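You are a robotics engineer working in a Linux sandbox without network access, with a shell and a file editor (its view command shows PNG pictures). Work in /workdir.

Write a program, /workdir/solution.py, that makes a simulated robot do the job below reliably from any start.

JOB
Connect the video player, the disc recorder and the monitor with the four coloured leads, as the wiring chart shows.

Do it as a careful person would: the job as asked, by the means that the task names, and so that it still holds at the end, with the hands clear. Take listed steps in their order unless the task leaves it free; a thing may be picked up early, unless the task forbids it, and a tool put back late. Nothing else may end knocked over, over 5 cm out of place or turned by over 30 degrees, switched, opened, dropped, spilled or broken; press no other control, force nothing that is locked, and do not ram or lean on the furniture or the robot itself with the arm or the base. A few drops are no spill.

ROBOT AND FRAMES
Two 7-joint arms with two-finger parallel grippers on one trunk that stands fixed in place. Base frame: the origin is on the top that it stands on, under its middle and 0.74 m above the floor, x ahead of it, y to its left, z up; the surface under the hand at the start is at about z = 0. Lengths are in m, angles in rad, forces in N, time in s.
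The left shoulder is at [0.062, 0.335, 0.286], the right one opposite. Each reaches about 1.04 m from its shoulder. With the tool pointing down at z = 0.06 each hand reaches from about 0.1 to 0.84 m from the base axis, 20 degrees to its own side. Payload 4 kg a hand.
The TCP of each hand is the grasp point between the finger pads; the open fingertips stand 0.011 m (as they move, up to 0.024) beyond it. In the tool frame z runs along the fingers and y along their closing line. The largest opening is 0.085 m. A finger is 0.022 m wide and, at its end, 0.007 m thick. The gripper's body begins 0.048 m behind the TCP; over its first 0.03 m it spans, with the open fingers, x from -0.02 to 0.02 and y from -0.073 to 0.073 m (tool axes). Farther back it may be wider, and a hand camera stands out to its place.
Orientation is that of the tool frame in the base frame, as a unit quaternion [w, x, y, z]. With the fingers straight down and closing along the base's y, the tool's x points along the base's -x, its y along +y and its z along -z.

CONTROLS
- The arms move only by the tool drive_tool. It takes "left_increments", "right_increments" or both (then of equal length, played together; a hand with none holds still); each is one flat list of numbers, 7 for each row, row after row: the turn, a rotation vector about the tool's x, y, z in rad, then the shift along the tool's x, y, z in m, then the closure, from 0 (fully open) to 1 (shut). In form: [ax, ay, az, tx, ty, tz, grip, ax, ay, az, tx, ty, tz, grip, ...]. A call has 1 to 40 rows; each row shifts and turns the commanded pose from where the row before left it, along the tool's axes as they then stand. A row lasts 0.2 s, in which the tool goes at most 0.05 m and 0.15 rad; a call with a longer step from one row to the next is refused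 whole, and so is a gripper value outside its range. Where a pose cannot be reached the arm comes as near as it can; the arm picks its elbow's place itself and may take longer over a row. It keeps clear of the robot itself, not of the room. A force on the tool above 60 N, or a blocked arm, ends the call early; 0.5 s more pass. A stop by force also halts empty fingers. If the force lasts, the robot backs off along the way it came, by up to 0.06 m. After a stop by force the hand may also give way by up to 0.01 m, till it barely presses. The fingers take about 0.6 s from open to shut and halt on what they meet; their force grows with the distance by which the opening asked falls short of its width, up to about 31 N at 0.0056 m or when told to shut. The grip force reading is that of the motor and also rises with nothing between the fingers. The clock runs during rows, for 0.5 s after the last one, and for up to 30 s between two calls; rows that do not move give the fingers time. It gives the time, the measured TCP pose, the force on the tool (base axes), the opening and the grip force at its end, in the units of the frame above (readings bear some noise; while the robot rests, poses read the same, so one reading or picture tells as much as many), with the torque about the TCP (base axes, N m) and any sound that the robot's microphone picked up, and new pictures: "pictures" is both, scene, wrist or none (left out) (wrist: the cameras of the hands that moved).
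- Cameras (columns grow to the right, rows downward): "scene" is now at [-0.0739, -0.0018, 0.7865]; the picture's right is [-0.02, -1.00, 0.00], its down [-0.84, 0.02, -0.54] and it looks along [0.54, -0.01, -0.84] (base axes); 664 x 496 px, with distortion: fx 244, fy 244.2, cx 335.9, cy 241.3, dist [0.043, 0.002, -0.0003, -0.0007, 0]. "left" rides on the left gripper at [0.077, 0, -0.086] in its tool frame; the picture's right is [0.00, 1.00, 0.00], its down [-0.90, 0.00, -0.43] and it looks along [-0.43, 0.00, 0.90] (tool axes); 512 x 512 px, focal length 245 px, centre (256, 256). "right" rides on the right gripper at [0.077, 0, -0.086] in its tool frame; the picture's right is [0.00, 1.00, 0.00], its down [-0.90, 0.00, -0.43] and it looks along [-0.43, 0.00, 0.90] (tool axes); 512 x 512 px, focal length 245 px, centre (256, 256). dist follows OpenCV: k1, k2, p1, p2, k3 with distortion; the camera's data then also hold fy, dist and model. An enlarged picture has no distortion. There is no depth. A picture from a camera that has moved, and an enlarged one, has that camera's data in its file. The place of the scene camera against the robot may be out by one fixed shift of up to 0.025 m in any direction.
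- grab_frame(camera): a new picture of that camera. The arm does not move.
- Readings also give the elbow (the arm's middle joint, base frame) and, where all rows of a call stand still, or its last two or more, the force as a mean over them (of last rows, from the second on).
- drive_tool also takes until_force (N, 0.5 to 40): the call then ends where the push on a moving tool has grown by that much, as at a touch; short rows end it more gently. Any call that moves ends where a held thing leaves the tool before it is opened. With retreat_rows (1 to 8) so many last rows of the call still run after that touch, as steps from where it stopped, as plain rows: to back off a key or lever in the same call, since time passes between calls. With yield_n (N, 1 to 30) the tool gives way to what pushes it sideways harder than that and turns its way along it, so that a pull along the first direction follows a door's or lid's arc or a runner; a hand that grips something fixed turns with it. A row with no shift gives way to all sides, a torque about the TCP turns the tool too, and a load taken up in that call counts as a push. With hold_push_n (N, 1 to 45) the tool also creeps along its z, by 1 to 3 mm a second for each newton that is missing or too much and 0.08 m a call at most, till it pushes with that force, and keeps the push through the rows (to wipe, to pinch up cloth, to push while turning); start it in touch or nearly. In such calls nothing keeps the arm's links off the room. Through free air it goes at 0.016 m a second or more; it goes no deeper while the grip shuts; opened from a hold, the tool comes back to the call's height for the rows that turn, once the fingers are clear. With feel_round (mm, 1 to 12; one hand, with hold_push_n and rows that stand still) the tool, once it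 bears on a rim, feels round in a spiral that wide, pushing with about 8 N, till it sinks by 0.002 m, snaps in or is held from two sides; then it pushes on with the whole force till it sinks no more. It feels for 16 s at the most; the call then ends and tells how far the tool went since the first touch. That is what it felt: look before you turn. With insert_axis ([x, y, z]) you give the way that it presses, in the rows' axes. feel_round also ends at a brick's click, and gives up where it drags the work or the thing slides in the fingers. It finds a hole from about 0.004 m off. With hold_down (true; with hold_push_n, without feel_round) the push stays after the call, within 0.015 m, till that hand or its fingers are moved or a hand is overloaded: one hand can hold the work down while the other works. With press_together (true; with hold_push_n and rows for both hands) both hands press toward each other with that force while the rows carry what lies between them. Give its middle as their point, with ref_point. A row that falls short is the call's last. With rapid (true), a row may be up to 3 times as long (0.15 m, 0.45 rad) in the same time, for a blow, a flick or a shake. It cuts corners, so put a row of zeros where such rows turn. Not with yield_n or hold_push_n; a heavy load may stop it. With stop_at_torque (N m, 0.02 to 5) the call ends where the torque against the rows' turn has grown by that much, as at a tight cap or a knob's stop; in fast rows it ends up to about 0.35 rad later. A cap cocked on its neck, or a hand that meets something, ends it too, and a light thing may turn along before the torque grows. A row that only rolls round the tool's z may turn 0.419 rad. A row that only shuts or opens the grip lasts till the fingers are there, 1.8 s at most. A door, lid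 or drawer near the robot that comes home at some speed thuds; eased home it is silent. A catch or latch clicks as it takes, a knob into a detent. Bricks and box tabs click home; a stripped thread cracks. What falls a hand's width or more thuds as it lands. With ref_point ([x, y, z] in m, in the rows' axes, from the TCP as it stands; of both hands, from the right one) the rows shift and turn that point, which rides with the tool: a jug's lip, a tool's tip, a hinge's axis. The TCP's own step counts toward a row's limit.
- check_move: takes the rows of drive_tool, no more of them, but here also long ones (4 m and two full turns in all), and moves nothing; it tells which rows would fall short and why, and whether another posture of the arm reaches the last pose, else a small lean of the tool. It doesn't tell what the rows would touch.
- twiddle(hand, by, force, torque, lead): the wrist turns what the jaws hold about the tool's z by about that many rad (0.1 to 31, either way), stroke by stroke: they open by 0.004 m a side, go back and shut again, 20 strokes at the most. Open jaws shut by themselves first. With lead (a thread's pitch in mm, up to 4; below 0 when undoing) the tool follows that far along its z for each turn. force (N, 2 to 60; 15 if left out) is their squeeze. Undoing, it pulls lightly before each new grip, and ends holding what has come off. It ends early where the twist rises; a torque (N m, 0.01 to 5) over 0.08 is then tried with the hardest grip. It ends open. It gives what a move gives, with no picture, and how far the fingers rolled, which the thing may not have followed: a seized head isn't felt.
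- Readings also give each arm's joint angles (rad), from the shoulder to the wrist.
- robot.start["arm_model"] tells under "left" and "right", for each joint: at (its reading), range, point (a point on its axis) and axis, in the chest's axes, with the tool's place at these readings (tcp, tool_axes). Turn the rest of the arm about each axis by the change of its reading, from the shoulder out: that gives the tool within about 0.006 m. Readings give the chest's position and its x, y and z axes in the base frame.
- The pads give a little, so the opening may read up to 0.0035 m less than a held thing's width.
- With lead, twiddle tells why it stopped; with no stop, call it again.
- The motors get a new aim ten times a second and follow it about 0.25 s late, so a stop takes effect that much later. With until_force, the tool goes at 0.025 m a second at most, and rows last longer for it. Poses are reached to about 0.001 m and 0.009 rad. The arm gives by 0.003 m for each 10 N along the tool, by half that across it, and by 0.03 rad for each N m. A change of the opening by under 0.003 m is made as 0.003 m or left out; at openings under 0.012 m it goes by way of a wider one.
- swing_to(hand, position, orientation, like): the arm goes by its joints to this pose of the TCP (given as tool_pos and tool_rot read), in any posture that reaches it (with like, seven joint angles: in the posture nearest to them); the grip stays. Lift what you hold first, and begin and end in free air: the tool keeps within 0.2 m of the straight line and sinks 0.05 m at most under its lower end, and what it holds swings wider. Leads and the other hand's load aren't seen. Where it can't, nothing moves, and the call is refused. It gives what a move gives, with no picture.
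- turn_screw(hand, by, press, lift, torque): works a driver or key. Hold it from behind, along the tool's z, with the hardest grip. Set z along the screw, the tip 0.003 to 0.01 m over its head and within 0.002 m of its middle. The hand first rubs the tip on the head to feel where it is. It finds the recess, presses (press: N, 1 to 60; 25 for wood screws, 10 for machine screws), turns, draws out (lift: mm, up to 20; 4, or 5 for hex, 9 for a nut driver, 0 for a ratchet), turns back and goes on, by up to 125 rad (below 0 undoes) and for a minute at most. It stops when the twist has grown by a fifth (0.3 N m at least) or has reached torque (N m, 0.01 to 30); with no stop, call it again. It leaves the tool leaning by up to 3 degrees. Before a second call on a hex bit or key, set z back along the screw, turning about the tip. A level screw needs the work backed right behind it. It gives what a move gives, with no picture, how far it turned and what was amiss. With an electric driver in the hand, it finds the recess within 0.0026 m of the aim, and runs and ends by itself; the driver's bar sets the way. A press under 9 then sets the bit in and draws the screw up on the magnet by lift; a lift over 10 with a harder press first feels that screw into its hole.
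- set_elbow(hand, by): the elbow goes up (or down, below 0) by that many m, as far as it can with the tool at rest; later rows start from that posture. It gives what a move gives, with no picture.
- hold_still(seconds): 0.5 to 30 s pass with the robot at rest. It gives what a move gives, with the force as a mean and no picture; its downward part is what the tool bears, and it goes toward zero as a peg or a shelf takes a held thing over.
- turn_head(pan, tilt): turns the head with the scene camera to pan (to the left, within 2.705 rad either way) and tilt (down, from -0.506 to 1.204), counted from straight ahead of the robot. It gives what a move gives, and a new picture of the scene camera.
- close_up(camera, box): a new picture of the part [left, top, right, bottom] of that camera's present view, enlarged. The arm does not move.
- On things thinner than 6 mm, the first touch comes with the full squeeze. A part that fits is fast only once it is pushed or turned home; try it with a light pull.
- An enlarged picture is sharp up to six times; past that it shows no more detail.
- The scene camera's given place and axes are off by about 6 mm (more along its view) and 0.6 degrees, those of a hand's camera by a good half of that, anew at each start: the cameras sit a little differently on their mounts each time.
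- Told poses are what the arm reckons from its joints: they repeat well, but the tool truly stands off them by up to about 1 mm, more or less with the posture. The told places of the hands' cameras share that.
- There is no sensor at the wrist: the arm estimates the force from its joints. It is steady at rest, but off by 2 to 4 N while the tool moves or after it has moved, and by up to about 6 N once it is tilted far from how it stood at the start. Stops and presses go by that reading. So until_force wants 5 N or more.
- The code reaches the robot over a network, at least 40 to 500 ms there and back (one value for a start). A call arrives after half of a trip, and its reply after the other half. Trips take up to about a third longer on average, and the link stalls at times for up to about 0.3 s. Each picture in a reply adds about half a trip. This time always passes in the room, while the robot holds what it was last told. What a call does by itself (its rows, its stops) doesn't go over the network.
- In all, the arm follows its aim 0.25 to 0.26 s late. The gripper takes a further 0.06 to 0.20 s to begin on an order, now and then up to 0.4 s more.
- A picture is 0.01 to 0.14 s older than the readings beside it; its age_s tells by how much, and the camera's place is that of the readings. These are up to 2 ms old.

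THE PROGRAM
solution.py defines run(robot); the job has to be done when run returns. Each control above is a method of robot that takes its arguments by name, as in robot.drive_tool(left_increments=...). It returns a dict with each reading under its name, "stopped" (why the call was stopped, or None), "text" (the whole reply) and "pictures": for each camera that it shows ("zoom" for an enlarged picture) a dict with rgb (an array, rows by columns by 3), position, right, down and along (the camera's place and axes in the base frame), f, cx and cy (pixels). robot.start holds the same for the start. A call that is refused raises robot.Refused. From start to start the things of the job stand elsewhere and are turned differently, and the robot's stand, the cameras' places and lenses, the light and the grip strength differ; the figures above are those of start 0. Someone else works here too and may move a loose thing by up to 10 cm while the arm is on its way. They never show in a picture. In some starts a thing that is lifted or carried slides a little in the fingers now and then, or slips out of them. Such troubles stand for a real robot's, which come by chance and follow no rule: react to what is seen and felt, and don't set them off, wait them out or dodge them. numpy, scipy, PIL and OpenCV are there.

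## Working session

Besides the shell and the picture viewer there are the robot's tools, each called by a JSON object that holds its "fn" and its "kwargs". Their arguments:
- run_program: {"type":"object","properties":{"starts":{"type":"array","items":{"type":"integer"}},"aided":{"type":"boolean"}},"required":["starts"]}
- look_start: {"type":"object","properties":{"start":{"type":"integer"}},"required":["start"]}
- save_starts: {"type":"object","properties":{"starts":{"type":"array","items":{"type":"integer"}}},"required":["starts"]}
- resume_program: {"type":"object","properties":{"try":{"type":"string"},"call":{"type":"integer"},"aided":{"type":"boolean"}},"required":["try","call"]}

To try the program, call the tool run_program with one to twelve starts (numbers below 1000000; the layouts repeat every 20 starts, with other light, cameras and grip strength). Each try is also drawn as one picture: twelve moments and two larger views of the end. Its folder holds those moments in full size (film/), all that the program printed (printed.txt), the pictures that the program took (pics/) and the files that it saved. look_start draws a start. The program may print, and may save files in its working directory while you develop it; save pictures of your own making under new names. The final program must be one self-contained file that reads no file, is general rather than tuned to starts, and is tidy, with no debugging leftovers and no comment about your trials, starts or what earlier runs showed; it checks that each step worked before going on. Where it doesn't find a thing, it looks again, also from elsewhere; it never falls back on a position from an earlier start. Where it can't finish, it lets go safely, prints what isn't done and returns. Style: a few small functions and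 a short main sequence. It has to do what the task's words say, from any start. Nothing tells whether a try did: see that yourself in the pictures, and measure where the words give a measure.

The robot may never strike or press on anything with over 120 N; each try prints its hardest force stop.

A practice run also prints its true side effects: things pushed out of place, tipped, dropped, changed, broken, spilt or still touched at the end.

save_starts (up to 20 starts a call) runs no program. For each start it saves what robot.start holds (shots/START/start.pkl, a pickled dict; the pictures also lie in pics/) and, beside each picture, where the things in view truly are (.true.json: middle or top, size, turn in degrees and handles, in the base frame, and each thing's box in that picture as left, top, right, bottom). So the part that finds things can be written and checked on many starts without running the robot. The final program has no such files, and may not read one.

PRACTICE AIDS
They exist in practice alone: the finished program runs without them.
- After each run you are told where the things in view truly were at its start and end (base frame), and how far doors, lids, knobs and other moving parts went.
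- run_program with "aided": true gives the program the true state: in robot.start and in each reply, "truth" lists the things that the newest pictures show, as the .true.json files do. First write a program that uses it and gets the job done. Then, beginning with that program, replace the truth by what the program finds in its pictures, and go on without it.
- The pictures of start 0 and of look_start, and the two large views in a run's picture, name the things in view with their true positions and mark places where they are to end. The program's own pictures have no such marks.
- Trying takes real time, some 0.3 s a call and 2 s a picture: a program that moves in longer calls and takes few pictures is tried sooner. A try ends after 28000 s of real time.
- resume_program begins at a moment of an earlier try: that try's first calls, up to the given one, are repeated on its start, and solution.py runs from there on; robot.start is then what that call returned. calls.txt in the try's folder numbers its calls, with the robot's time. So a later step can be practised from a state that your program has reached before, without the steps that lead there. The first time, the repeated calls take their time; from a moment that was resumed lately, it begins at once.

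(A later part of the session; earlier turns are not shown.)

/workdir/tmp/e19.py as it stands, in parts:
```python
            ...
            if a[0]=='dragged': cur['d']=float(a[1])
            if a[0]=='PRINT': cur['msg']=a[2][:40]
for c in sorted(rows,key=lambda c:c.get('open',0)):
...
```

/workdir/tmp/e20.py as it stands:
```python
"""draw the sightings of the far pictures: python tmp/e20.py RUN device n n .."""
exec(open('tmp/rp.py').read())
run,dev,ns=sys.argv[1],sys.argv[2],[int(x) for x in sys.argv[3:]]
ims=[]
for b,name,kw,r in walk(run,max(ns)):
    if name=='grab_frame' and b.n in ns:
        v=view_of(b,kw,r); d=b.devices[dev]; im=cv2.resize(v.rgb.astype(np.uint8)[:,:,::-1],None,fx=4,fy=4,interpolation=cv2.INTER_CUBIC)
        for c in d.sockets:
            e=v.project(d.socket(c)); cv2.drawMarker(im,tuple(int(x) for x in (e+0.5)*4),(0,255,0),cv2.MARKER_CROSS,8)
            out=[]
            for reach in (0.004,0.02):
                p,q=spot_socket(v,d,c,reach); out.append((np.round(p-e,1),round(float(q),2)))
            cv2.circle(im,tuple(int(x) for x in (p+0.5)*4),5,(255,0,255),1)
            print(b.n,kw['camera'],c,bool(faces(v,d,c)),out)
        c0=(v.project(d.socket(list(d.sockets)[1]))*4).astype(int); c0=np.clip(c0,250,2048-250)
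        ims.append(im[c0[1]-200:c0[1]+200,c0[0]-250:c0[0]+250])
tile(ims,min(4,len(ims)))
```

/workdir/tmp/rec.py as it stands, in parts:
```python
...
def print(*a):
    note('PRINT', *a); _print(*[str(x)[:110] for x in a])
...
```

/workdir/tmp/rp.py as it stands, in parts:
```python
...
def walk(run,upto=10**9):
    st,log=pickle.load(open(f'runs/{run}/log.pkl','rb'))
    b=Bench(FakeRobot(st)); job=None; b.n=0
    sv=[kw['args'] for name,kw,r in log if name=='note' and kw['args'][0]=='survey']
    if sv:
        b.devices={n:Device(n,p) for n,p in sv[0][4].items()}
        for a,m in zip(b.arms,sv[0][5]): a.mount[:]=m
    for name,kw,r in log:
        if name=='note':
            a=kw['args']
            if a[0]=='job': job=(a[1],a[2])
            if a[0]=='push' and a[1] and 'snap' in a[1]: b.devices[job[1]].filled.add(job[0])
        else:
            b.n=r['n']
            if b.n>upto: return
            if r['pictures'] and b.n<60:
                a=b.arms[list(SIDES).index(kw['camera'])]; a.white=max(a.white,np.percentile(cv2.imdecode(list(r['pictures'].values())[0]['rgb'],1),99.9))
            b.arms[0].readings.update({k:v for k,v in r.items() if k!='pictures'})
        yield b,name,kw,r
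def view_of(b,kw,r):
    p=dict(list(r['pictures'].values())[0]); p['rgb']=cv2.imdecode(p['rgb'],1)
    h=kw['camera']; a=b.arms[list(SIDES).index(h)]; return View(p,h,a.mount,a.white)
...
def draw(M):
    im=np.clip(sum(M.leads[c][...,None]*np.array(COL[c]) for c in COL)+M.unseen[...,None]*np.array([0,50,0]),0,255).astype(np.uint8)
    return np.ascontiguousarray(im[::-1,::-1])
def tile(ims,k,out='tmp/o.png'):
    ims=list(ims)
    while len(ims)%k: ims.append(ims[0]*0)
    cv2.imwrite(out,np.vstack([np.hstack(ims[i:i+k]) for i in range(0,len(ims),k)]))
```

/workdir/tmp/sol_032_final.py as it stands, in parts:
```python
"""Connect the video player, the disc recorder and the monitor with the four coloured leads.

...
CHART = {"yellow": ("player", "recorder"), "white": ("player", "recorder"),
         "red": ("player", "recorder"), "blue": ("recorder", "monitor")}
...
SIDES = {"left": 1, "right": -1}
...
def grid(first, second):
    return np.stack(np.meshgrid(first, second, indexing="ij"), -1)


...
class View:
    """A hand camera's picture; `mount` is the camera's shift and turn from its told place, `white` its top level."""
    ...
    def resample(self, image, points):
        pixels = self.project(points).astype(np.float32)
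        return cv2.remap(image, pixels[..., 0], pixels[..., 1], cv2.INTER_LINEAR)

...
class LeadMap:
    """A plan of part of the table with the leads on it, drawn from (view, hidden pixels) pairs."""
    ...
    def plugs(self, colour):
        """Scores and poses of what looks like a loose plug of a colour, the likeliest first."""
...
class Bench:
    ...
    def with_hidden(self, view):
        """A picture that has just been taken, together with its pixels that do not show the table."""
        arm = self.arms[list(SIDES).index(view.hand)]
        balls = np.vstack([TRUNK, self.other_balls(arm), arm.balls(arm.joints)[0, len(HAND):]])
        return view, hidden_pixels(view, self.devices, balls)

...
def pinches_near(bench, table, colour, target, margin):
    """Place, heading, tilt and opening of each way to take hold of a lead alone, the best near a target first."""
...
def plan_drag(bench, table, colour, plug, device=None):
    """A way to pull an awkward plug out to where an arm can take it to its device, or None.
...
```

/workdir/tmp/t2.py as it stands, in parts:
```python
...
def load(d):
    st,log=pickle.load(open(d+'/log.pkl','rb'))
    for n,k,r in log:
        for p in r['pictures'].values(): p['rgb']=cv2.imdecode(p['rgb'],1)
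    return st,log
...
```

View /workdir/tmp/o.png

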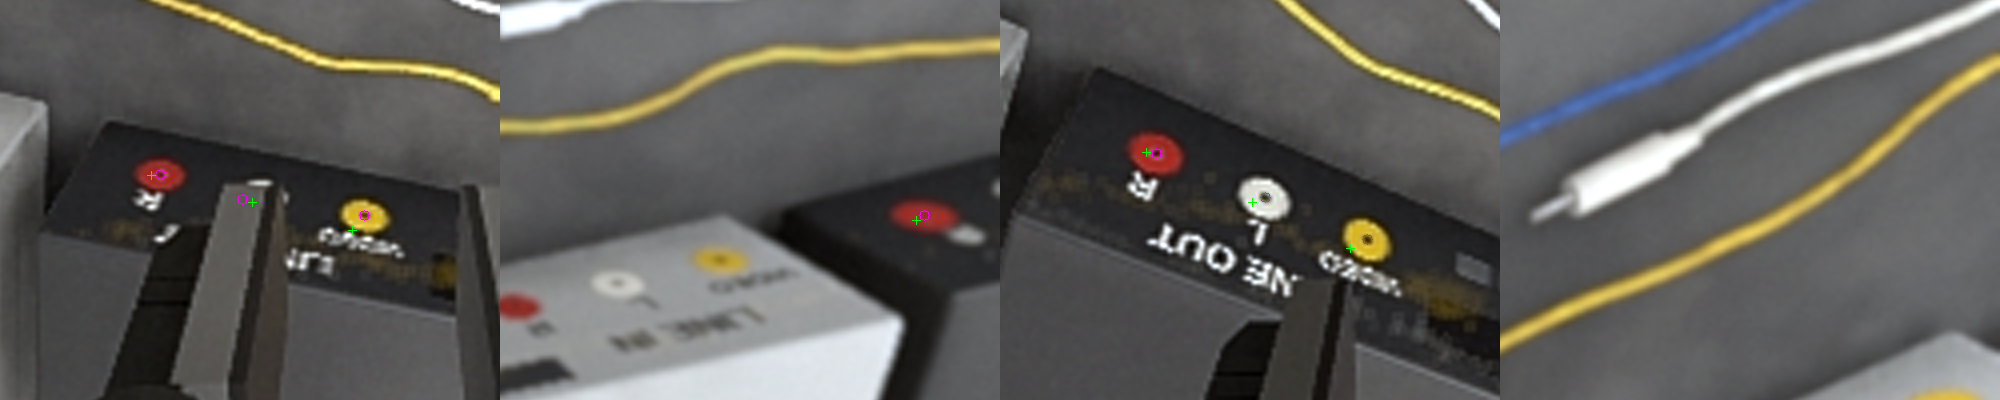

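```bash
cd /workdir && python - <<'E'
s=open('tmp/rp.py').read()
s=s.replace("""        for a,m in zip(b.arms,sv[0][5]): a.mount[:]=m
""","""        for a,m in zip(b.arms,sv[0][5]): a.mount[:]=m
        import re
        line=[l for l in open(f'runs/{run}/notes.txt') if ' survey ' in l][-1]
        for n,p in re.findall(r'(\\w+):\\[([^\\]]*)\\]',line): b.devices[n].place[:]=[float(x) for x in p.split()]
""")
open('tmp/rp.py','w').write(s)
E
sed -i 's/a\[2\]\[:40\]/str(a[-1])[:40]/' tmp/e19.py; python tmp/e19.py; python tmp/e20.py 033_start199 player 26 27 52 53
```

```text
27_20 red al -123 dist 123 skew  36 t 0.15 op  0 w None None the red lead does not lie as it seemed
27_20 red al  -21 dist  22 skew -39 t 0.15 op  0 w None None the red lead does not lie as it seemed
27_20 yel al  -30 dist  71 skew  66 t 0.15 op  0 w None None the yellow lead does not lie as it seeme
27_20 yel al   -7 dist  18 skew  71 t 0.15 op  0 w None None the yellow lead does not lie as it seeme
27_20 yel al  -20 dist  48 skew  67 t 0.15 op  0 w None None the yellow lead does not lie as it seeme
27_20 yel al  -12 dist  32 skew  71 t 0.15 op  0 w None None the yellow lead does not lie as it seeme
27_20 yel al  -13 dist  35 skew  70 t 0.15 op  0 w None None the yellow lead does not lie as it seeme
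27_20 yel al   -4 dist   9 skew  70 t 0.15 op  0 w None None the yellow lead does not lie as it seeme
27_28 yel al  -78 dist  79 skew  -8 t 0.15 op  0 w None None the yellow lead does not lie as it seeme
27_29 blu al  -64 dist  64 skew -44 t 0.15 op  0 w None None the right arm was stopped on its way
27_29 blu al   -7 dist   7 skew  16 t 0.35 op  0 w None None the right arm was stopped on its way
27_29 blu al  -38 dist  38 skew  16 t 0.15 op  0 w None None the right arm was stopped on its way
27_29 blu al  -86 dist  88 skew -59 t 0.15 op  0 w None None the right arm was stopped on its way
27_29 blu al  -16 dist  17 skew  58 t 0.15 op  0 w None None the blue lead does not lie as it seemed
27_29 blu al  -16 dist  17 skew  58 t 0.15 op  0 w None None the blue lead does not lie as it seemed
27_29 blu al   81 dist  97 skew  14 t 0.15 op  0 w None None the blue lead does not lie as it seemed
27_29 blu al  -83 dist 210 skew   7 t 0.15 op  0 w None None the left arm was stopped on its way
27_30 blu al  -34 dist  34 skew   1 t 0.15 op  0 w None None the right arm was stopped on its way
31_160 whi al   -4 dist   4 skew  41 t 0.35 op  0 w None None the white lead cannot be taken alone her
31_160 whi al   -6 dist   6 skew -18 t 0.35 op  0 w None None the white lead cannot be taken alone her
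27_30 blu al  -87 dist  99 skew -64 t 0.15 op 12 w 0.0036 0.0036 
30_153 blu al -102 dist 104 skew  78 t 0.15 op 12 w 0.0024 0.0024 
27_30 blu al  -33 dist 161 skew  11 t 0.15 op 12 w 0.0023 0.0023 
27_30 blu al  -80 dist 102 skew -61 t 0.15 op 12 w 0.0033 0.0033 
30_136 yel al -214 dist 214 skew -17 t 0.15 op 12 w 0.0032 0.0032 
29_60 yel al -230 dist 231 skew  -3 t 0.15 op 12 w 0.0031 0.0028 
28_34 blu al -191 dist 191 skew  12 t 0.15 op 12 w 0.0028 0.0028 
27_30 blu al  -43 dist  44 skew   0 t 0.15 op 12 w 0.0033 0.0033 
28_39 blu al -134 dist 134 skew  -7 t 0.15 op 12 w 0.0028 0.0028 
29_93 blu al  -45 dist  45 skew   4 t 0.15 op 13 w 0.0028 0.0028 
29_113 blu al -194 dist 196 skew   1 t 0.15 op 13 w 0.0027 0.0027 
30_139 blu al -205 dist 209 skew -21 t 0.15 op 13 w 0.0029 0.0029 
28_36 yel al -215 dist 216 skew -17 t 0.15 op 13 w 0.0032 0.0032 
27_29 blu al -152 dist 152 skew  22 t 0.15 op 13 w 0.0029 0.0029 
27_29 blu al  -60 dist  62 skew -35 t 0.15 op 13 w 0.0035 0.0035 Not done: the blue plug is not in the re
30_126 blu al -125 dist 125 skew  -4 t 0.15 op 13 w 0.0032 0.0032 
31_169 blu al  -84 dist  87 skew -37 t 0.15 op 13 w 0.0032 0.0032 
27_30 blu al   23 dist 158 skew -16 t 0.15 op 13 w 0.0023 0.0023 
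30_137 blu al  -61 dist  61 skew  13 t 0.15 op 13 w 0.0029 0.0029 
27_30 blu al  -68 dist  70 skew -55 t 0.15 op 13 w 0.0033 0.0033 
31_161 yel al -119 dist 119 skew   8 t 0.15 op 13 w 0.0027 0.0027 
30_133 blu al -102 dist 105 skew  78 t 0.15 op 13 w 0.0027 0.0027 
31_160 whi al  -44 dist  44 skew  16 t 0.15 op 13 w 0.0028 0.0028 
31_173 blu al -236 dist 239 skew  -9 t 0.15 op 13 w 0.0032 0.0032 
28_38 yel al -118 dist 119 skew -34 t 0.15 op 13 w 0.0032 0.0032 
29_73 blu al  -86 dist  96 skew  67 t 0.15 op 13 w 0.0027 0.0027 
30_131 blu al -121 dist 122 skew -22 t 0.15 op 13 w 0.003 0.003 
31_160 whi al  -48 dist  48 skew  -3 t 0.15 op 13 w 0.0032 None the white lead is caught on something
27_30 blu al  -61 dist  61 skew -38 t 0.15 op 13 w 0.0033 0.0033 
30_128 yel al -192 dist 192 skew  10 t 0.15 op 13 w 0.0027 0.0027 
29_69 blu al  -78 dist  81 skew -37 t 0.15 op 13 w 0.0027 0.0027 
30_128 whi al -115 dist 116 skew  -3 t 0.15 op 13 w 0.0032 0.0032 
27_20 yel al  -36 dist  38 skew  54 t 0.15 op 13 w 0.0032 0.0032 
30_133 blu al -235 dist 238 skew  -9 t 0.15 op 13 w 0.0032 0.0032 
30_153 blu al -235 dist 238 skew  -9 t 0.15 op 13 w 0.0032 0.0032 
27_20 red al -169 dist 170 skew  -9 t 0.15 op 13 w 0.0028 0.0024 
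27_28 yel al -191 dist 191 skew  10 t 0.15 op 13 w 0.0029 0.0029 
29_75 yel al  -68 dist  68 skew  11 t 0.15 op 13 w 0.0029 0.0029 
27_30 blu al  -73 dist 169 skew  16 t 0.15 op 13 w 0.0026 0.0026 
31_173 blu al -101 dist 105 skew  83 t 0.15 op 13 w 0.0027 0.0027 
29_41 yel al -110 dist 110 skew   8 t 0.15 op 13 w 0.0032 0.0032 
29_60 yel al -350 dist 353 skew  -9 t 0.15 op 13 w 0.0019 0.0019 
27_29 blu al -200 dist 200 skew  23 t 0.15 op 13 w 0.0032 0.0029 
28_37 whi al  -39 dist  39 skew   1 t 0.15 op 13 w 0.0032 0.0032 
29_42 yel al -148 dist 149 skew  31 t 0.15 op 13 w 0.0033 0.0029 
31_162 yel al  -39 dist  39 skew  -7 t 0.15 op 13 w 0.0032 0.0032 
27_20 yel al  -36 dist  37 skew  56 t 0.15 op 14 w 0.0032 0.0032 
29_73 blu al  -88 dist 134 skew  82 t 0.15 op 14 w 0.0027 0.0027 
27_30 blu al  -78 dist 114 skew -82 t 0.15 op 14 w 0.0036 0.0036 
29_69 yel al  -66 dist  66 skew  16 t 0.15 op 14 w 0.0027 0.0027 
31_165 whi al  -32 dist  33 skew   6 t 0.15 op 14 w 0.0064 0.0064 
28_53 blu al -100 dist 107 skew  71 t 0.15 op 14 w 0.0029 0.0029 
28_49 blu al -138 dist 138 skew   2 t 0.15 op 14 w 0.0031 0.0031 
29_60 yel al -166 dist 178 skew  48 t 0.15 op 14 w 0.0028 0.0028 
29_73 blu al -237 dist 239 skew  -9 t 0.15 op 14 w 0.003 0.003 
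27_30 blu al  -65 dist  66 skew -38 t 0.15 op 14 w 0.0033 0.0033 
29_93 blu al  -62 dist  62 skew   1 t 0.15 op 14 w 0.0024 0.0024 
27_30 blu al  -40 dist  40 skew -14 t 0.15 op 14 w 0.0033 0.0033 
29_93 blu al -238 dist 240 skew  -9 t 0.15 op 14 w 0.0028 0.0028 
27_30 blu al   51 dist 155 skew -16 t 0.15 op 14 w 0.0023 0.0023 
27_30 blu al   28 dist 159 skew -14 t 0.15 op 14 w 0.0026 0.0023 
28_38 yel al -134 dist 144 skew  73 t 0.15 op 14 w 0.0027 0.0027 
29_93 blu al  -31 dist  31 skew   4 t 0.15 op 14 w None None the fingers did not get down to the tabl
28_53 blu al -127 dist 134 skew  -7 t 0.15 op 14 w 0.0032 0.0032 
29_93 blu al  -88 dist  88 skew  12 t 0.15 op 14 w 0.0028 None the blue lead is caught on something
29_60 yel al -124 dist 132 skew  48 t 0.15 op 14 w 0.0031 0.0031 
29_69 blu al -184 dist 185 skew  -4 t 0.15 op 14 w 0.0035 0.0035 
30_139 blu al  -84 dist 102 skew -39 t 0.15 op 14 w 0.0029 0.0023 
27_29 blu al  -82 dist  87 skew -50 t 0.15 op 14 w 0.0029 0.0029 
27_20 yel al -397 dist 397 skew  85 t 0.15 op 14 w 0.002 0.002 
27_30 blu al -108 dist 122 skew -44 t 0.15 op 14 w 0.0026 0.0026 
31_165 red al -130 dist 130 skew -17 t 0.15 op 14 w 0.0029 0.0029 
27_30 blu al  -71 dist  76 skew -49 t 0.15 op 14 w 0.0033 0.0033 
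30_131 red al  -39 dist  39 skew  -7 t 0.15 op 14 w 0.0033 0.0033 
27_30 blu al -122 dist 170 skew  71 t 0.15 op 14 w 0.0033 0.0033 
27_29 blu al  -37 dist  37 skew -17 t 0.15 op 14 w 0.0024 0.0024 
27_22 yel al -161 dist 162 skew  46 t 0.15 op 14 w 0.0023 0.0023 
29_93 blu al  -56 dist  56 skew -11 t 0.15 op 14 w 0.0024 0.0024 
28_55 blu al  -33 dist  33 skew  -3 t 0.15 op 14 w 0.0063 0.0063 
27_20 red al -200 dist 209 skew  33 t 0.15 op 15 w 0.0032 0.0028 
27_30 blu al  -90 dist 137 skew -76 t 0.15 op 15 w 0.0033 0.0033 
29_75 blu al  -34 dist  34 skew   9 t 0.15 op 15 w 0.0032 0.0032 
29_93 blu al  -58 dist  58 skew  -9 t 0.15 op 15 w 0.0028 None the blue lead is caught on something
31_169 blu al -197 dist 197 skew  11 t 0.15 op 15 w 0.0027 0.0032 
29_93 blu al  -35 dist  35 skew   3 t 0.15 op 15 w 0.0028 0.0028 
33_199 blu al -187 dist 188 skew -28 t 0.15 op 15 w 0.0029 0.0025 
30_153 blu al  -35 dist  35 skew  -4 t 0.15 op 15 w 0.0063 0.0063 
27_29 blu al  -75 dist  83 skew -53 t 0.15 op 15 w 0.0016 0.0016 
29_93 blu al  -30 dist  30 skew  -9 t 0.15 op 15 w 0.0069 0.0069 
27_29 blu al  -56 dist  57 skew -53 t 0.15 op 15 w None None the fingers did not get down to the tabl
27_29 blu al    3 dist 209 skew -62 t 0.15 op 15 w 0.0019 0.0019 
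29_54 blu al  -94 dist  94 skew -18 t 0.15 op 15 w 0.0032 0.0032 
31_174 blu al  -91 dist  92 skew -24 t 0.15 op 15 w 0.0026 0.0026 
27_20 yel al  -34 dist  36 skew  52 t 0.15 op 15 w 0.0032 0.0032 
27_30 blu al -114 dist 159 skew  86 t 0.15 op 15 w 0.0033 0.0033 
31_173 blu al  -31 dist  31 skew   1 t 0.15 op 15 w 0.0067 0.0067 
28_34 whi al -170 dist 179 skew  57 t 0.15 op 15 w 0.0028 0.0028 
30_123 yel al  -38 dist  38 skew -11 t 0.15 op 15 w 0.0032 0.0032 
27_28 yel al -104 dist 105 skew -27 t 0.15 op 16 w 0.0031 0.0031 
29_93 blu al  -31 dist  31 skew  -3 t 0.15 op 16 w 0.0069 None the blue lead is caught on something
27_29 blu al -126 dist 156 skew -26 t 0.15 op 16 w 0.0008 0.0008 
27_20 yel al  -35 dist  36 skew  49 t 0.15 op 16 w 0.0032 0.0032 
27_20 yel al  -62 dist  62 skew   5 t 0.15 op 16 w 0.0032 0.002 
27_30 blu al  -43 dist  43 skew  -4 t 0.15 op 16 w 0.0033 0.0033 
30_139 yel al  -30 dist  30 skew -11 t 0.15 op 16 w 0.0068 0.0068 
27_29 blu al -113 dist 118 skew -53 t 0.15 op 17 w 0.0019 0.0019 
27_29 blu al  -29 dist  29 skew  -6 t 0.15 op 17 w 0.0067 0.0067 
27_20 yel al  -27 dist  27 skew   7 t 0.15 op 18 w 0.0071 0.0071 
29_41 yel al -116 dist 116 skew -26 t 0.15 op 18 w 0.0024 0.0024 
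30_131 yel al -213 dist 213 skew -32 t 0.15 op 20 w 0.003 0.0022 
27_28 blu al    1 dist   1 skew  -3 t 0.35 op 20 w 0.012 0.012 
31_175 blu al  -23 dist  23 skew   3 t 0.15 op 20 w 0.0121 0.0121 
27_29 blu al  -21 dist  21 skew   7 t 0.15 op 20 w 0.008 0.008 
27_20 yel al  -35 dist  35 skew -15 t 0.15 op 20 w 0.0071 0.0069 
28_53 blu al  -15 dist  15 skew  -3 t 0.35 op 20 w 0.0119 0.0119 
30_128 blu al  -22 dist  22 skew  -9 t 0.15 op 20 w 0.012 0.012 
27_29 blu al   -3 dist   4 skew  -2 t 0.15 op 20 w 0.0115 0.0115 
28_53 blu al  -14 dist  14 skew   5 t 0.35 op 20 w 0.0116 0.0116 
27_29 blu al -119 dist 119 skew  23 t 0.15 op 20 w 0.0032 0.0035 
27_30 blu al  -17 dist  17 skew   1 t 0.15 op 20 w 0.0119 0.0119 Not done: the blue plug is not in the mo
27_20 yel al  -20 dist  20 skew   4 t 0.15 op 21 w 0.012 0.012 
28_39 yel al  -19 dist  19 skew -11 t 0.35 op 21 w 0.0028 0.0028 
28_53 blu al  -19 dist  19 skew -18 t 0.35 op 21 w 0.0029 0.0023 
29_58 yel al  -39 dist  40 skew  29 t 0.15 op 22 w 0.0032 0.0032 
31_165 yel al  -21 dist  21 skew  19 t 0.15 op 23 w 0.0079 0.0079 
29_75 yel al   -6 dist   6 skew   9 t 0.15 op 23 w 0.0119 0.0119 
31_160 whi al  -20 dist  21 skew -27 t 0.35 op 23 w 0.0076 None the white lead is caught on something
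27_21 yel al -101 dist 101 skew -22 t 0.15 op 23 w 0.003 0.003 
29_60 yel al  -12 dist  14 skew  19 t 0.35 op 23 w 0.0112 0.0112 
28_45 yel al  -28 dist  28 skew  25 t 0.15 op 23 w 0.0068 0.0068 
29_93 blu al  -15 dist  15 skew -16 t 0.35 op 24 w 0.0104 None the blue lead is caught on something
27_22 yel al  -19 dist  19 skew -22 t 0.15 op 24 w 0.0125 0.0125 
29_42 yel al  -19 dist  19 skew -22 t 0.15 op 24 w 0.0121 0.0121 
30_128 whi al    3 dist   3 skew  10 t 0.35 op 24 w 0.012 0.012 
28_40 yel al  -14 dist  15 skew  19 t 0.35 op 24 w 0.0112 0.0108 
27_29 blu al   -5 dist   6 skew  -8 t 0.35 op 24 w 0.012 0.012 
29_70 whi al   -9 dist   9 skew  17 t 0.35 op 25 w 0.012 0.012 
27_20 yel al  -81 dist  82 skew  35 t 0.15 op 25 w 0.0032 0.0032 
28_50 whi al   -8 dist   8 skew  17 t 0.35 op 25 w 0.012 0.012 
27_30 blu al  -27 dist  27 skew  15 t 0.15 op 25 w 0.0079 0.0079 
27_30 whi al    7 dist   8 skew  17 t 0.35 op 26 w 0.0119 0.0119 
31_178 yel al  -16 dist  16 skew  29 t 0.35 op 27 w 0.0028 0.0028 
28_53 blu al   -9 dist  10 skew  22 t 0.35 op 28 w 0.0119 0.0119 
28_53 yel al  -20 dist  20 skew -32 t 0.35 op 30 w 0.0023 0.0023 
29_113 yel al  -19 dist  19 skew -32 t 0.35 op 30 w 0.0024 0.0024 
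29_73 yel al  -20 dist  20 skew -32 t 0.35 op 30 w 0.0027 0.0023 
31_173 yel al  -19 dist  19 skew -32 t 0.35 op 30 w 0.0041 0.0035 
29_93 yel al  -20 dist  20 skew -32 t 0.35 op 30 w 0.0036 0.0028 
30_133 yel al  -18 dist  18 skew -32 t 0.35 op 30 w 0.0027 0.0027 
30_153 yel al  -19 dist  20 skew -32 t 0.35 op 30 w 0.0024 0.0024 
29_69 yel al   -1 dist   1 skew -31 t 0.15 op 32 w 0.0115 None the yellow lead is caught on something
28_38 yel al  -36 dist  37 skew -41 t 0.15 op 33 w 0.0032 0.0032 
33_187 whi al   13 dist  14 skew  43 t 0.35 op 33 w 0.0 None the left hand does not hold what it shou
31_162 yel al  -85 dist  86 skew  61 t 0.15 op 34 w 0.0029 0.0029 
29_41 whi al    1 dist   2 skew  40 t 0.35 op 35 w 0.012 0.012 
31_161 whi al    2 dist   2 skew  40 t 0.35 op 35 w 0.0121 0.0117 
31_178 yel al  -25 dist  26 skew -41 t 0.15 op 35 w 0.0069 0.0069 
27_21 whi al    2 dist   2 skew  40 t 0.35 op 35 w 0.0122 0.0122 
31_170 whi al   -4 dist   5 skew  32 t 0.35 op 35 w 0.012 0.012 
28_49 yel al  -14 dist  15 skew -41 t 0.35 op 36 w 0.002 0.0017 
29_58 yel al  -25 dist  26 skew -41 t 0.15 op 36 w 0.0066 0.0066 
29_69 yel al  -14 dist  14 skew -41 t 0.35 op 36 w 0.0 None the right hand does not hold what it sho
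27_20 yel al   -7 dist   8 skew  34 t 0.35 op 36 w 0.012 0.012 
29_60 whi al    2 dist   2 skew  41 t 0.35 op 36 w 0.0121 0.0121 
31_160 whi al    4 dist   6 skew  41 t 0.15 op 36 w 0.012 None the white lead is caught on something
31_169 yel al  -15 dist  15 skew -41 t 0.35 op 36 w 0.0032 0.0027 
29_70 yel al  -10 dist  11 skew  40 t 0.35 op 36 w 0.012 0.012 
30_127 whi al   10 dist  11 skew  43 t 0.35 op 36 w 0.0115 0.0111 
28_40 whi al    0 dist   1 skew  41 t 0.35 op 36 w 0.012 0.012 
31_165 yel al  -80 dist  80 skew  58 t 0.15 op 36 w 0.0029 0.0029 
29_65 yel al  -79 dist  80 skew  58 t 0.15 op 36 w 0.0033 0.0033 
28_45 yel al  -79 dist  79 skew  58 t 0.15 op 37 w 0.0032 0.0032 
27_25 yel al  -72 dist  72 skew  58 t 0.15 op 37 w 0.0032 0.0032 
27_29 yel al  -10 dist  10 skew -41 t 0.35 op 38 w 0.012 0.012 
27_20 whi al   -1 dist   1 skew  41 t 0.35 op 38 w 0.012 0.012 
27_26 whi al    1 dist   2 skew -42 t 0.35 op 38 w 0.0119 0.0119 
33_187 whi al   15 dist  16 skew -44 t 0.35 op 38 w 0.0116 0.0116 
33_187 whi al  -51 dist  51 skew -56 t 0.15 op 39 w 0.0031 0.0031 
28_31 yel al  -15 dist  16 skew -47 t 0.35 op 41 w 0.0099 0.0032 
27_27 whi al   -1 dist   3 skew -47 t 0.35 op 41 w 0.012 0.012 
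33_187 whi al   10 dist  11 skew  53 t 0.35 op 42 w 0.0 None the left hand does not hold what it shou
31_166 whi al   -4 dist   5 skew -50 t 0.35 op 43 w 0.012 0.012 
27_26 whi al   -3 dist   4 skew -50 t 0.35 op 43 w 0.0 None the right hand does not hold what it sho
30_126 whi al   -6 dist   6 skew -50 t 0.35 op 44 w 0.012 0.012 
26 left yellow False [(array([ 0. , -0.1]), 0.91), (array([ 0. , -0.1]), 0.91)]
26 left white True [(array([1.9, 1. ]), -0.0), (array([-5.1,  1.2]), 0.32)]
26 left red True [(array([0.2, 0.1]), 0.43), (array([0.2, 0.1]), 0.43)]
27 right yellow False [(array([-4.4, -0.3]), -0.0), (array([-21.5,  -1.4]), -0.0)]
27 right white False [(array([0.4, 0.3]), 0.0), (array([0.4, 0.3]), 0.0)]
27 right red False [(array([-0.2, -0.1]), 0.2), (array([-0.2, -0.1]), 0.2)]
52 left yellow True [(array([ 0. , -0.1]), 1.04), (array([ 0. , -0.1]), 1.04)]
52 left white True [(array([ 0.2, -0. ]), 1.41), (array([ 0.2, -0. ]), 1.41)]
52 left red True [(array([0.1, 0.1]), 0.58), (array([0.1, 0.1]), 0.58)]
53 right yellow False [(array([-8.7,  1.3]), -0.0), (array([-41.5,   6. ]), -0.0)]
53 right white False [(array([-7.6,  0.9]), 0.0), (array([-36.4,   4.2]), 0.0)]
53 right red False [(array([-6.7,  0.6]), -0.0), (array([-32. ,   2.8]), -0.0)]
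```

```bash
cd /workdir && ls runs/032_start187/pics | grep png | sed -n '52,90p' | tr '\n' ' '; cat > tmp/e21.py <<'E'
"""replay decisions of the clean run 032_187 with the survey of 033_187"""
exec(open('tmp/rp.py').read())
def note(*a,**k):
    if a[0] in('drag','stuck','rank'): print('  ',*[np.round(x,3) if isinstance(x,(np.ndarray,float)) else x for x in a])
for b,name,kw,r in walk('033_start187',23): pass
def pic(stem):
    p=json.load(open(f'runs/032_start187/pics/{stem}.json')); p['rgb']=cv2.imread(f'runs/032_start187/pics/{stem}.png')[:,:,::-1].copy()
    h=stem.split('_')[1]; a=b.arms[list(SIDES).index(h)]; return View(p,h,a.mount,a.white)
def table(stems):
    left, right = b.devices["player"].place[1] + 0.24, b.devices["monitor"].place[1] - 0.2
    return LeadMap([b.with_hidden(pic(s)) for s in stems], (0.3, (left + right) / 2), (0.3, (left - right) / 2), 0.0015)
stems=sorted(os.path.basename(f)[:-4] for f in glob.glob('runs/032_start187/pics/*.png'))
ims=[]
for z,filled in (('059_zoom','r-p'),('212_zoom','r-p y-p y-r b-r b-m'),('286_zoom','r-p y-p y-r b-r b-m r-r'),('311_zoom','r-p y-p y-r b-r b-m r-r'),(None,'r-p y-p y-r b-r b-m r-r')):
    i=stems.index(z) if z else len(stems)
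    for d in b.devices.values(): d.filled={c for c in CHART if f'{c[0]}-{d.name[0]}' in filled}
    T=table(stems[i-2:i] if z else stems[i-6:i-4]); print(z,[(round(float(s),2),p.p[:2],round(np.degrees(p.heading))) for s,p in T.plugs('white')])
    ims.append(draw(T)); t=time.time()
    for s,p in T.plugs('white')[:2]:
        for o in pinches_near(b,T,'white',p.p,0.003)[:4]: print('     pinch',o[0][:2],round(np.degrees(o[1])),o[2],round(o[3],3))
        dev=b.devices['player' if p.p[1]>0.25 else 'recorder']
        d=plan_drag(b,T,'white',p,dev); print('   ->',d is not None,round(time.time()-t))
        if d and p.p[1]>0.25: b.failures.append(d.place)
tile(ims,3)
E
python tmp/e21.py
```

```text
229_right.png 232_left.png 233_right.png 237_zoom.png 248_left.png 249_right.png 253_left.png 254_right.png 257_left.png 258_right.png 260_zoom.png 272_zoom.png 281_left.png 282_right.png 286_zoom.png 297_left.png 298_right.png 301_left.png 302_right.png 305_left.png 306_right.png 311_zoom.png 323_left.png 324_right.png 325_left.png 326_right.png 329_left.png 330_right.png 333_left.png 334_right.png 059_zoom [(1.48, array([0.402, 0.396]), 92), (1.41, array([ 0.424, -0.045]), -85)]
     pinch [0.398 0.402] -30 0.35 0.046
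     pinch [0.399 0.402] -45 0.35 0.039
     pinch [0.4   0.401] -45 0.35 0.039
     pinch [0.401 0.4  ] -45 0.35 0.038
   drag white left 2.188 plug [0.402 0.396] 91.673 at [0.398 0.402] -30.0 0.35 [-0.09 -0.03] -0.7
   -> True 2
     pinch [ 0.429 -0.051] -30 0.35 0.042
     pinch [ 0.421 -0.051] 45 0.35 0.039
     pinch [ 0.42  -0.053] 45 0.35 0.038
     pinch [ 0.423 -0.045] 45 0.35 0.041
   drag white left -1.114 plug [ 0.424 -0.045] -84.98 at [ 0.429 -0.051] -30.0 0.35 [ 0.   -0.06] 0.0
   -> True 7
212_zoom [(1.47, array([0.41 , 0.394]), 97), (1.41, array([ 0.43 , -0.044]), -102)]
     pinch [0.405 0.403] -45 0.35 0.033
     pinch [0.403 0.402] -30 0.15 0.042
     pinch [0.06  0.471] -180 0.15 0.045
     pinch [ 0.423 -0.052] 30 0.15 0.036
   drag white left -0.172 plug [0.41  0.394] 97.403 at [0.405 0.403] -45.0 0.35 [-0.09 -0.03] -0.7
   -> True 4
     pinch [ 0.427 -0.049] 45 0.35 0.031
     pinch [ 0.424 -0.049] 30 0.35 0.04
     pinch [ 0.427 -0.048] 30 0.35 0.041
     pinch [ 0.423 -0.052] 30 0.15 0.036
   drag white left -1.152 plug [ 0.43  -0.044] -102.169 at [ 0.427 -0.049] 45.0 0.35 [-0.06 -0.03] 0.7
   -> True 6
286_zoom [(1.42, array([0.414, 0.394]), 103), (1.32, array([ 0.444, -0.045]), -96)]
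     pinch [0.408 0.401] -30 0.35 0.041
     pinch [0.412 0.397] -30 0.35 0.042
     pinch [0.412 0.399] -30 0.35 0.042
   drag white left 1.361 plug [0.414 0.394] 103.132 at [0.408 0.401] -30.0 0.35 [-0.09 -0.03] -0.7
   -> True 3
   -> False 4
311_zoom [(1.37, array([0.417, 0.399]), 109), (1.27, array([ 0.444, -0.042]), -96)]
     pinch [0.414 0.402] -30 0.35 0.035
     pinch [0.416 0.4  ] -30 0.35 0.035
     pinch [0.41  0.406] -15 0.35 0.045
     pinch [0.41  0.406] -15 0.15 0.045
   drag white left 0.957 plug [0.417 0.399] 108.862 at [0.414 0.402] -30.0 0.35 [-0.09 -0.03] -0.7
   -> True 5
     pinch [0.41  0.406] -15 0.15 0.045
     pinch [0.41 0.41] -30 0.15 0.034
   drag white left 0.331 plug [ 0.444 -0.042] -96.439 at [0.41  0.406] -15.0 0.15 [0.   0.09] 0.0
   -> True 6
None [(1.35, array([0.435, 0.076]), -91)]
   -> False 0
```

View /workdir/tmp/o.png

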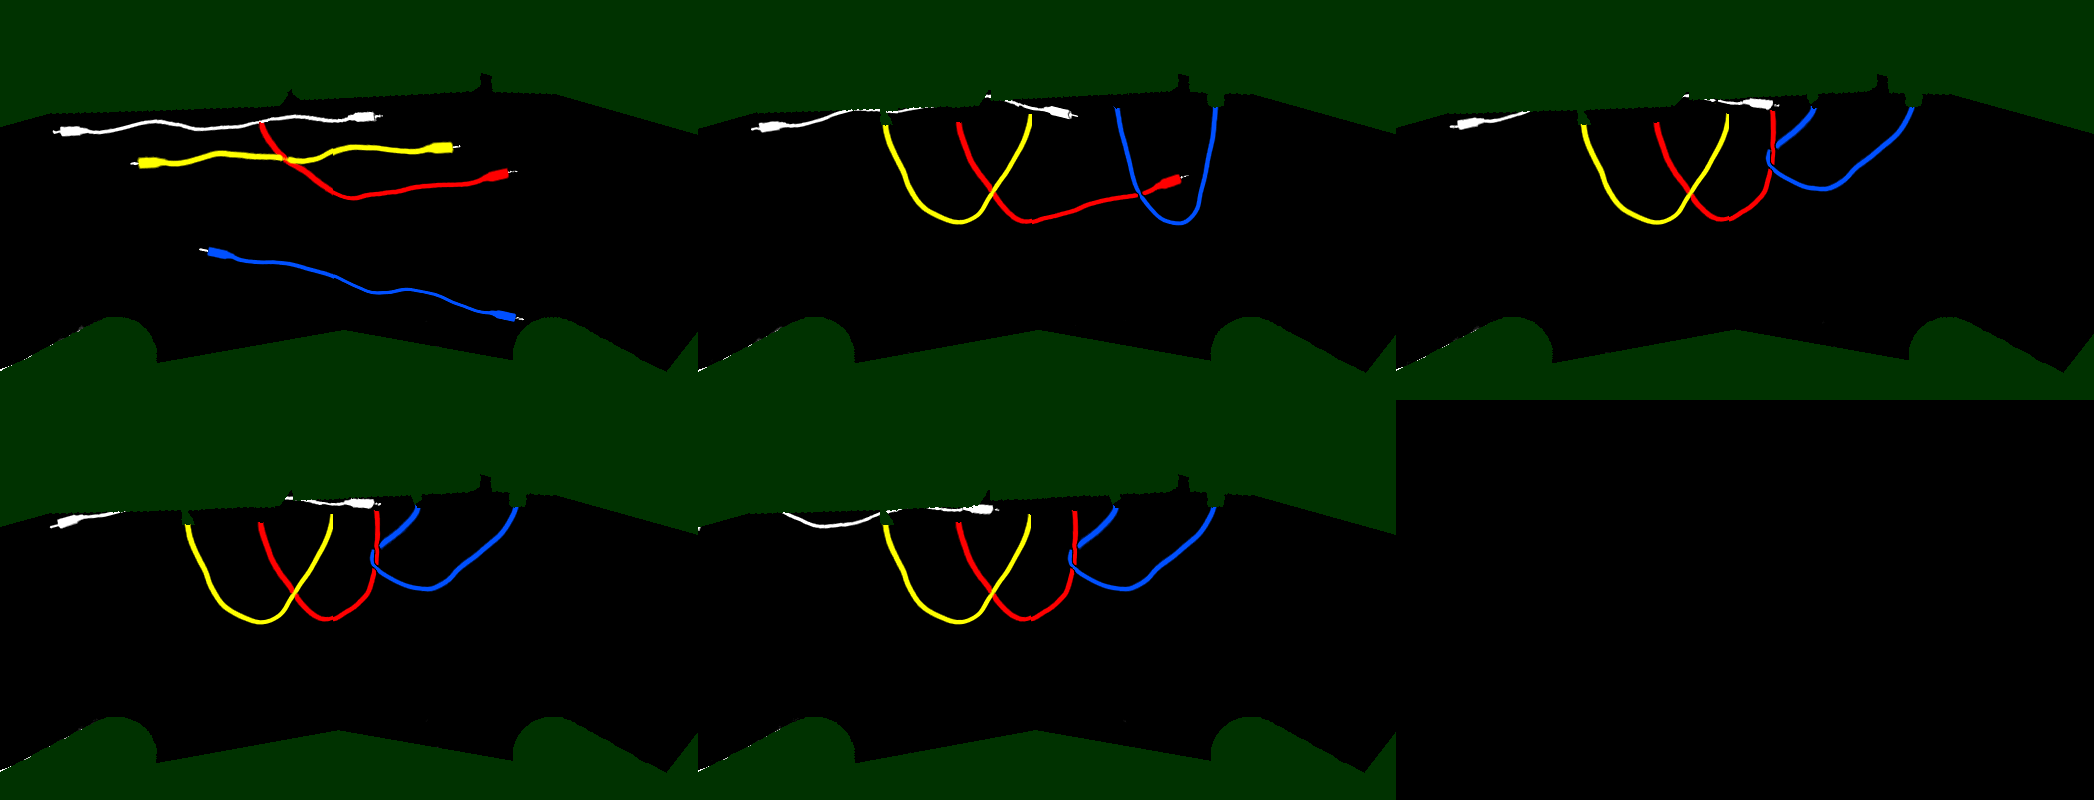

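```bash
cd /workdir && cat > tmp/e22.py <<'E'
"""wide plans: where the table ends"""
exec(open('tmp/rp.py').read())
ims=[]
for run in sys.argv[1:]:
    views=[]; seen=False
    for b,name,kw,r in walk(run,40):
        if name=='note' and kw['args'][0]=='survey': seen=True
        if seen and name=='grab_frame':
            views.append(b.with_hidden(view_of(b,kw,r)))
            if len(views)==2: break
    left, right = b.devices["player"].place[1] + 0.24, b.devices["monitor"].place[1] - 0.2
    step=0.003; M=LeadMap(views,(0.3,0),(0.3,0.9),step)
    cells=M.corner+grid(np.arange(0,0.6,step),np.arange(0,1.8,step)); P=np.insert(cells,2,0.006,-1)
    rgb=np.where((P[...,1]>0)[...,None],views[0][0].resample(views[0][0].rgb,P),views[1][0].resample(views[1][0].rgb,P))
    im=np.vstack([np.ascontiguousarray(rgb.astype(np.uint8)[::-1,::-1,::-1]),draw(M)])
    for y in (left,right,left+0.1,right-0.1): cv2.line(im,(int((0.9-y)/step),0),(int((0.9-y)/step),400),(0,255,0),1)
    cv2.putText(im,run[4:],(5,20),0,0.6,(0,255,0),2); ims.append(im)
tile(ims,3)
E
python tmp/e22.py 033_start187 033_start199 031_start173 031_start169 031_start175 031_start162 031_start174 030_start128 030_start123
```

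```text
(no output)
```

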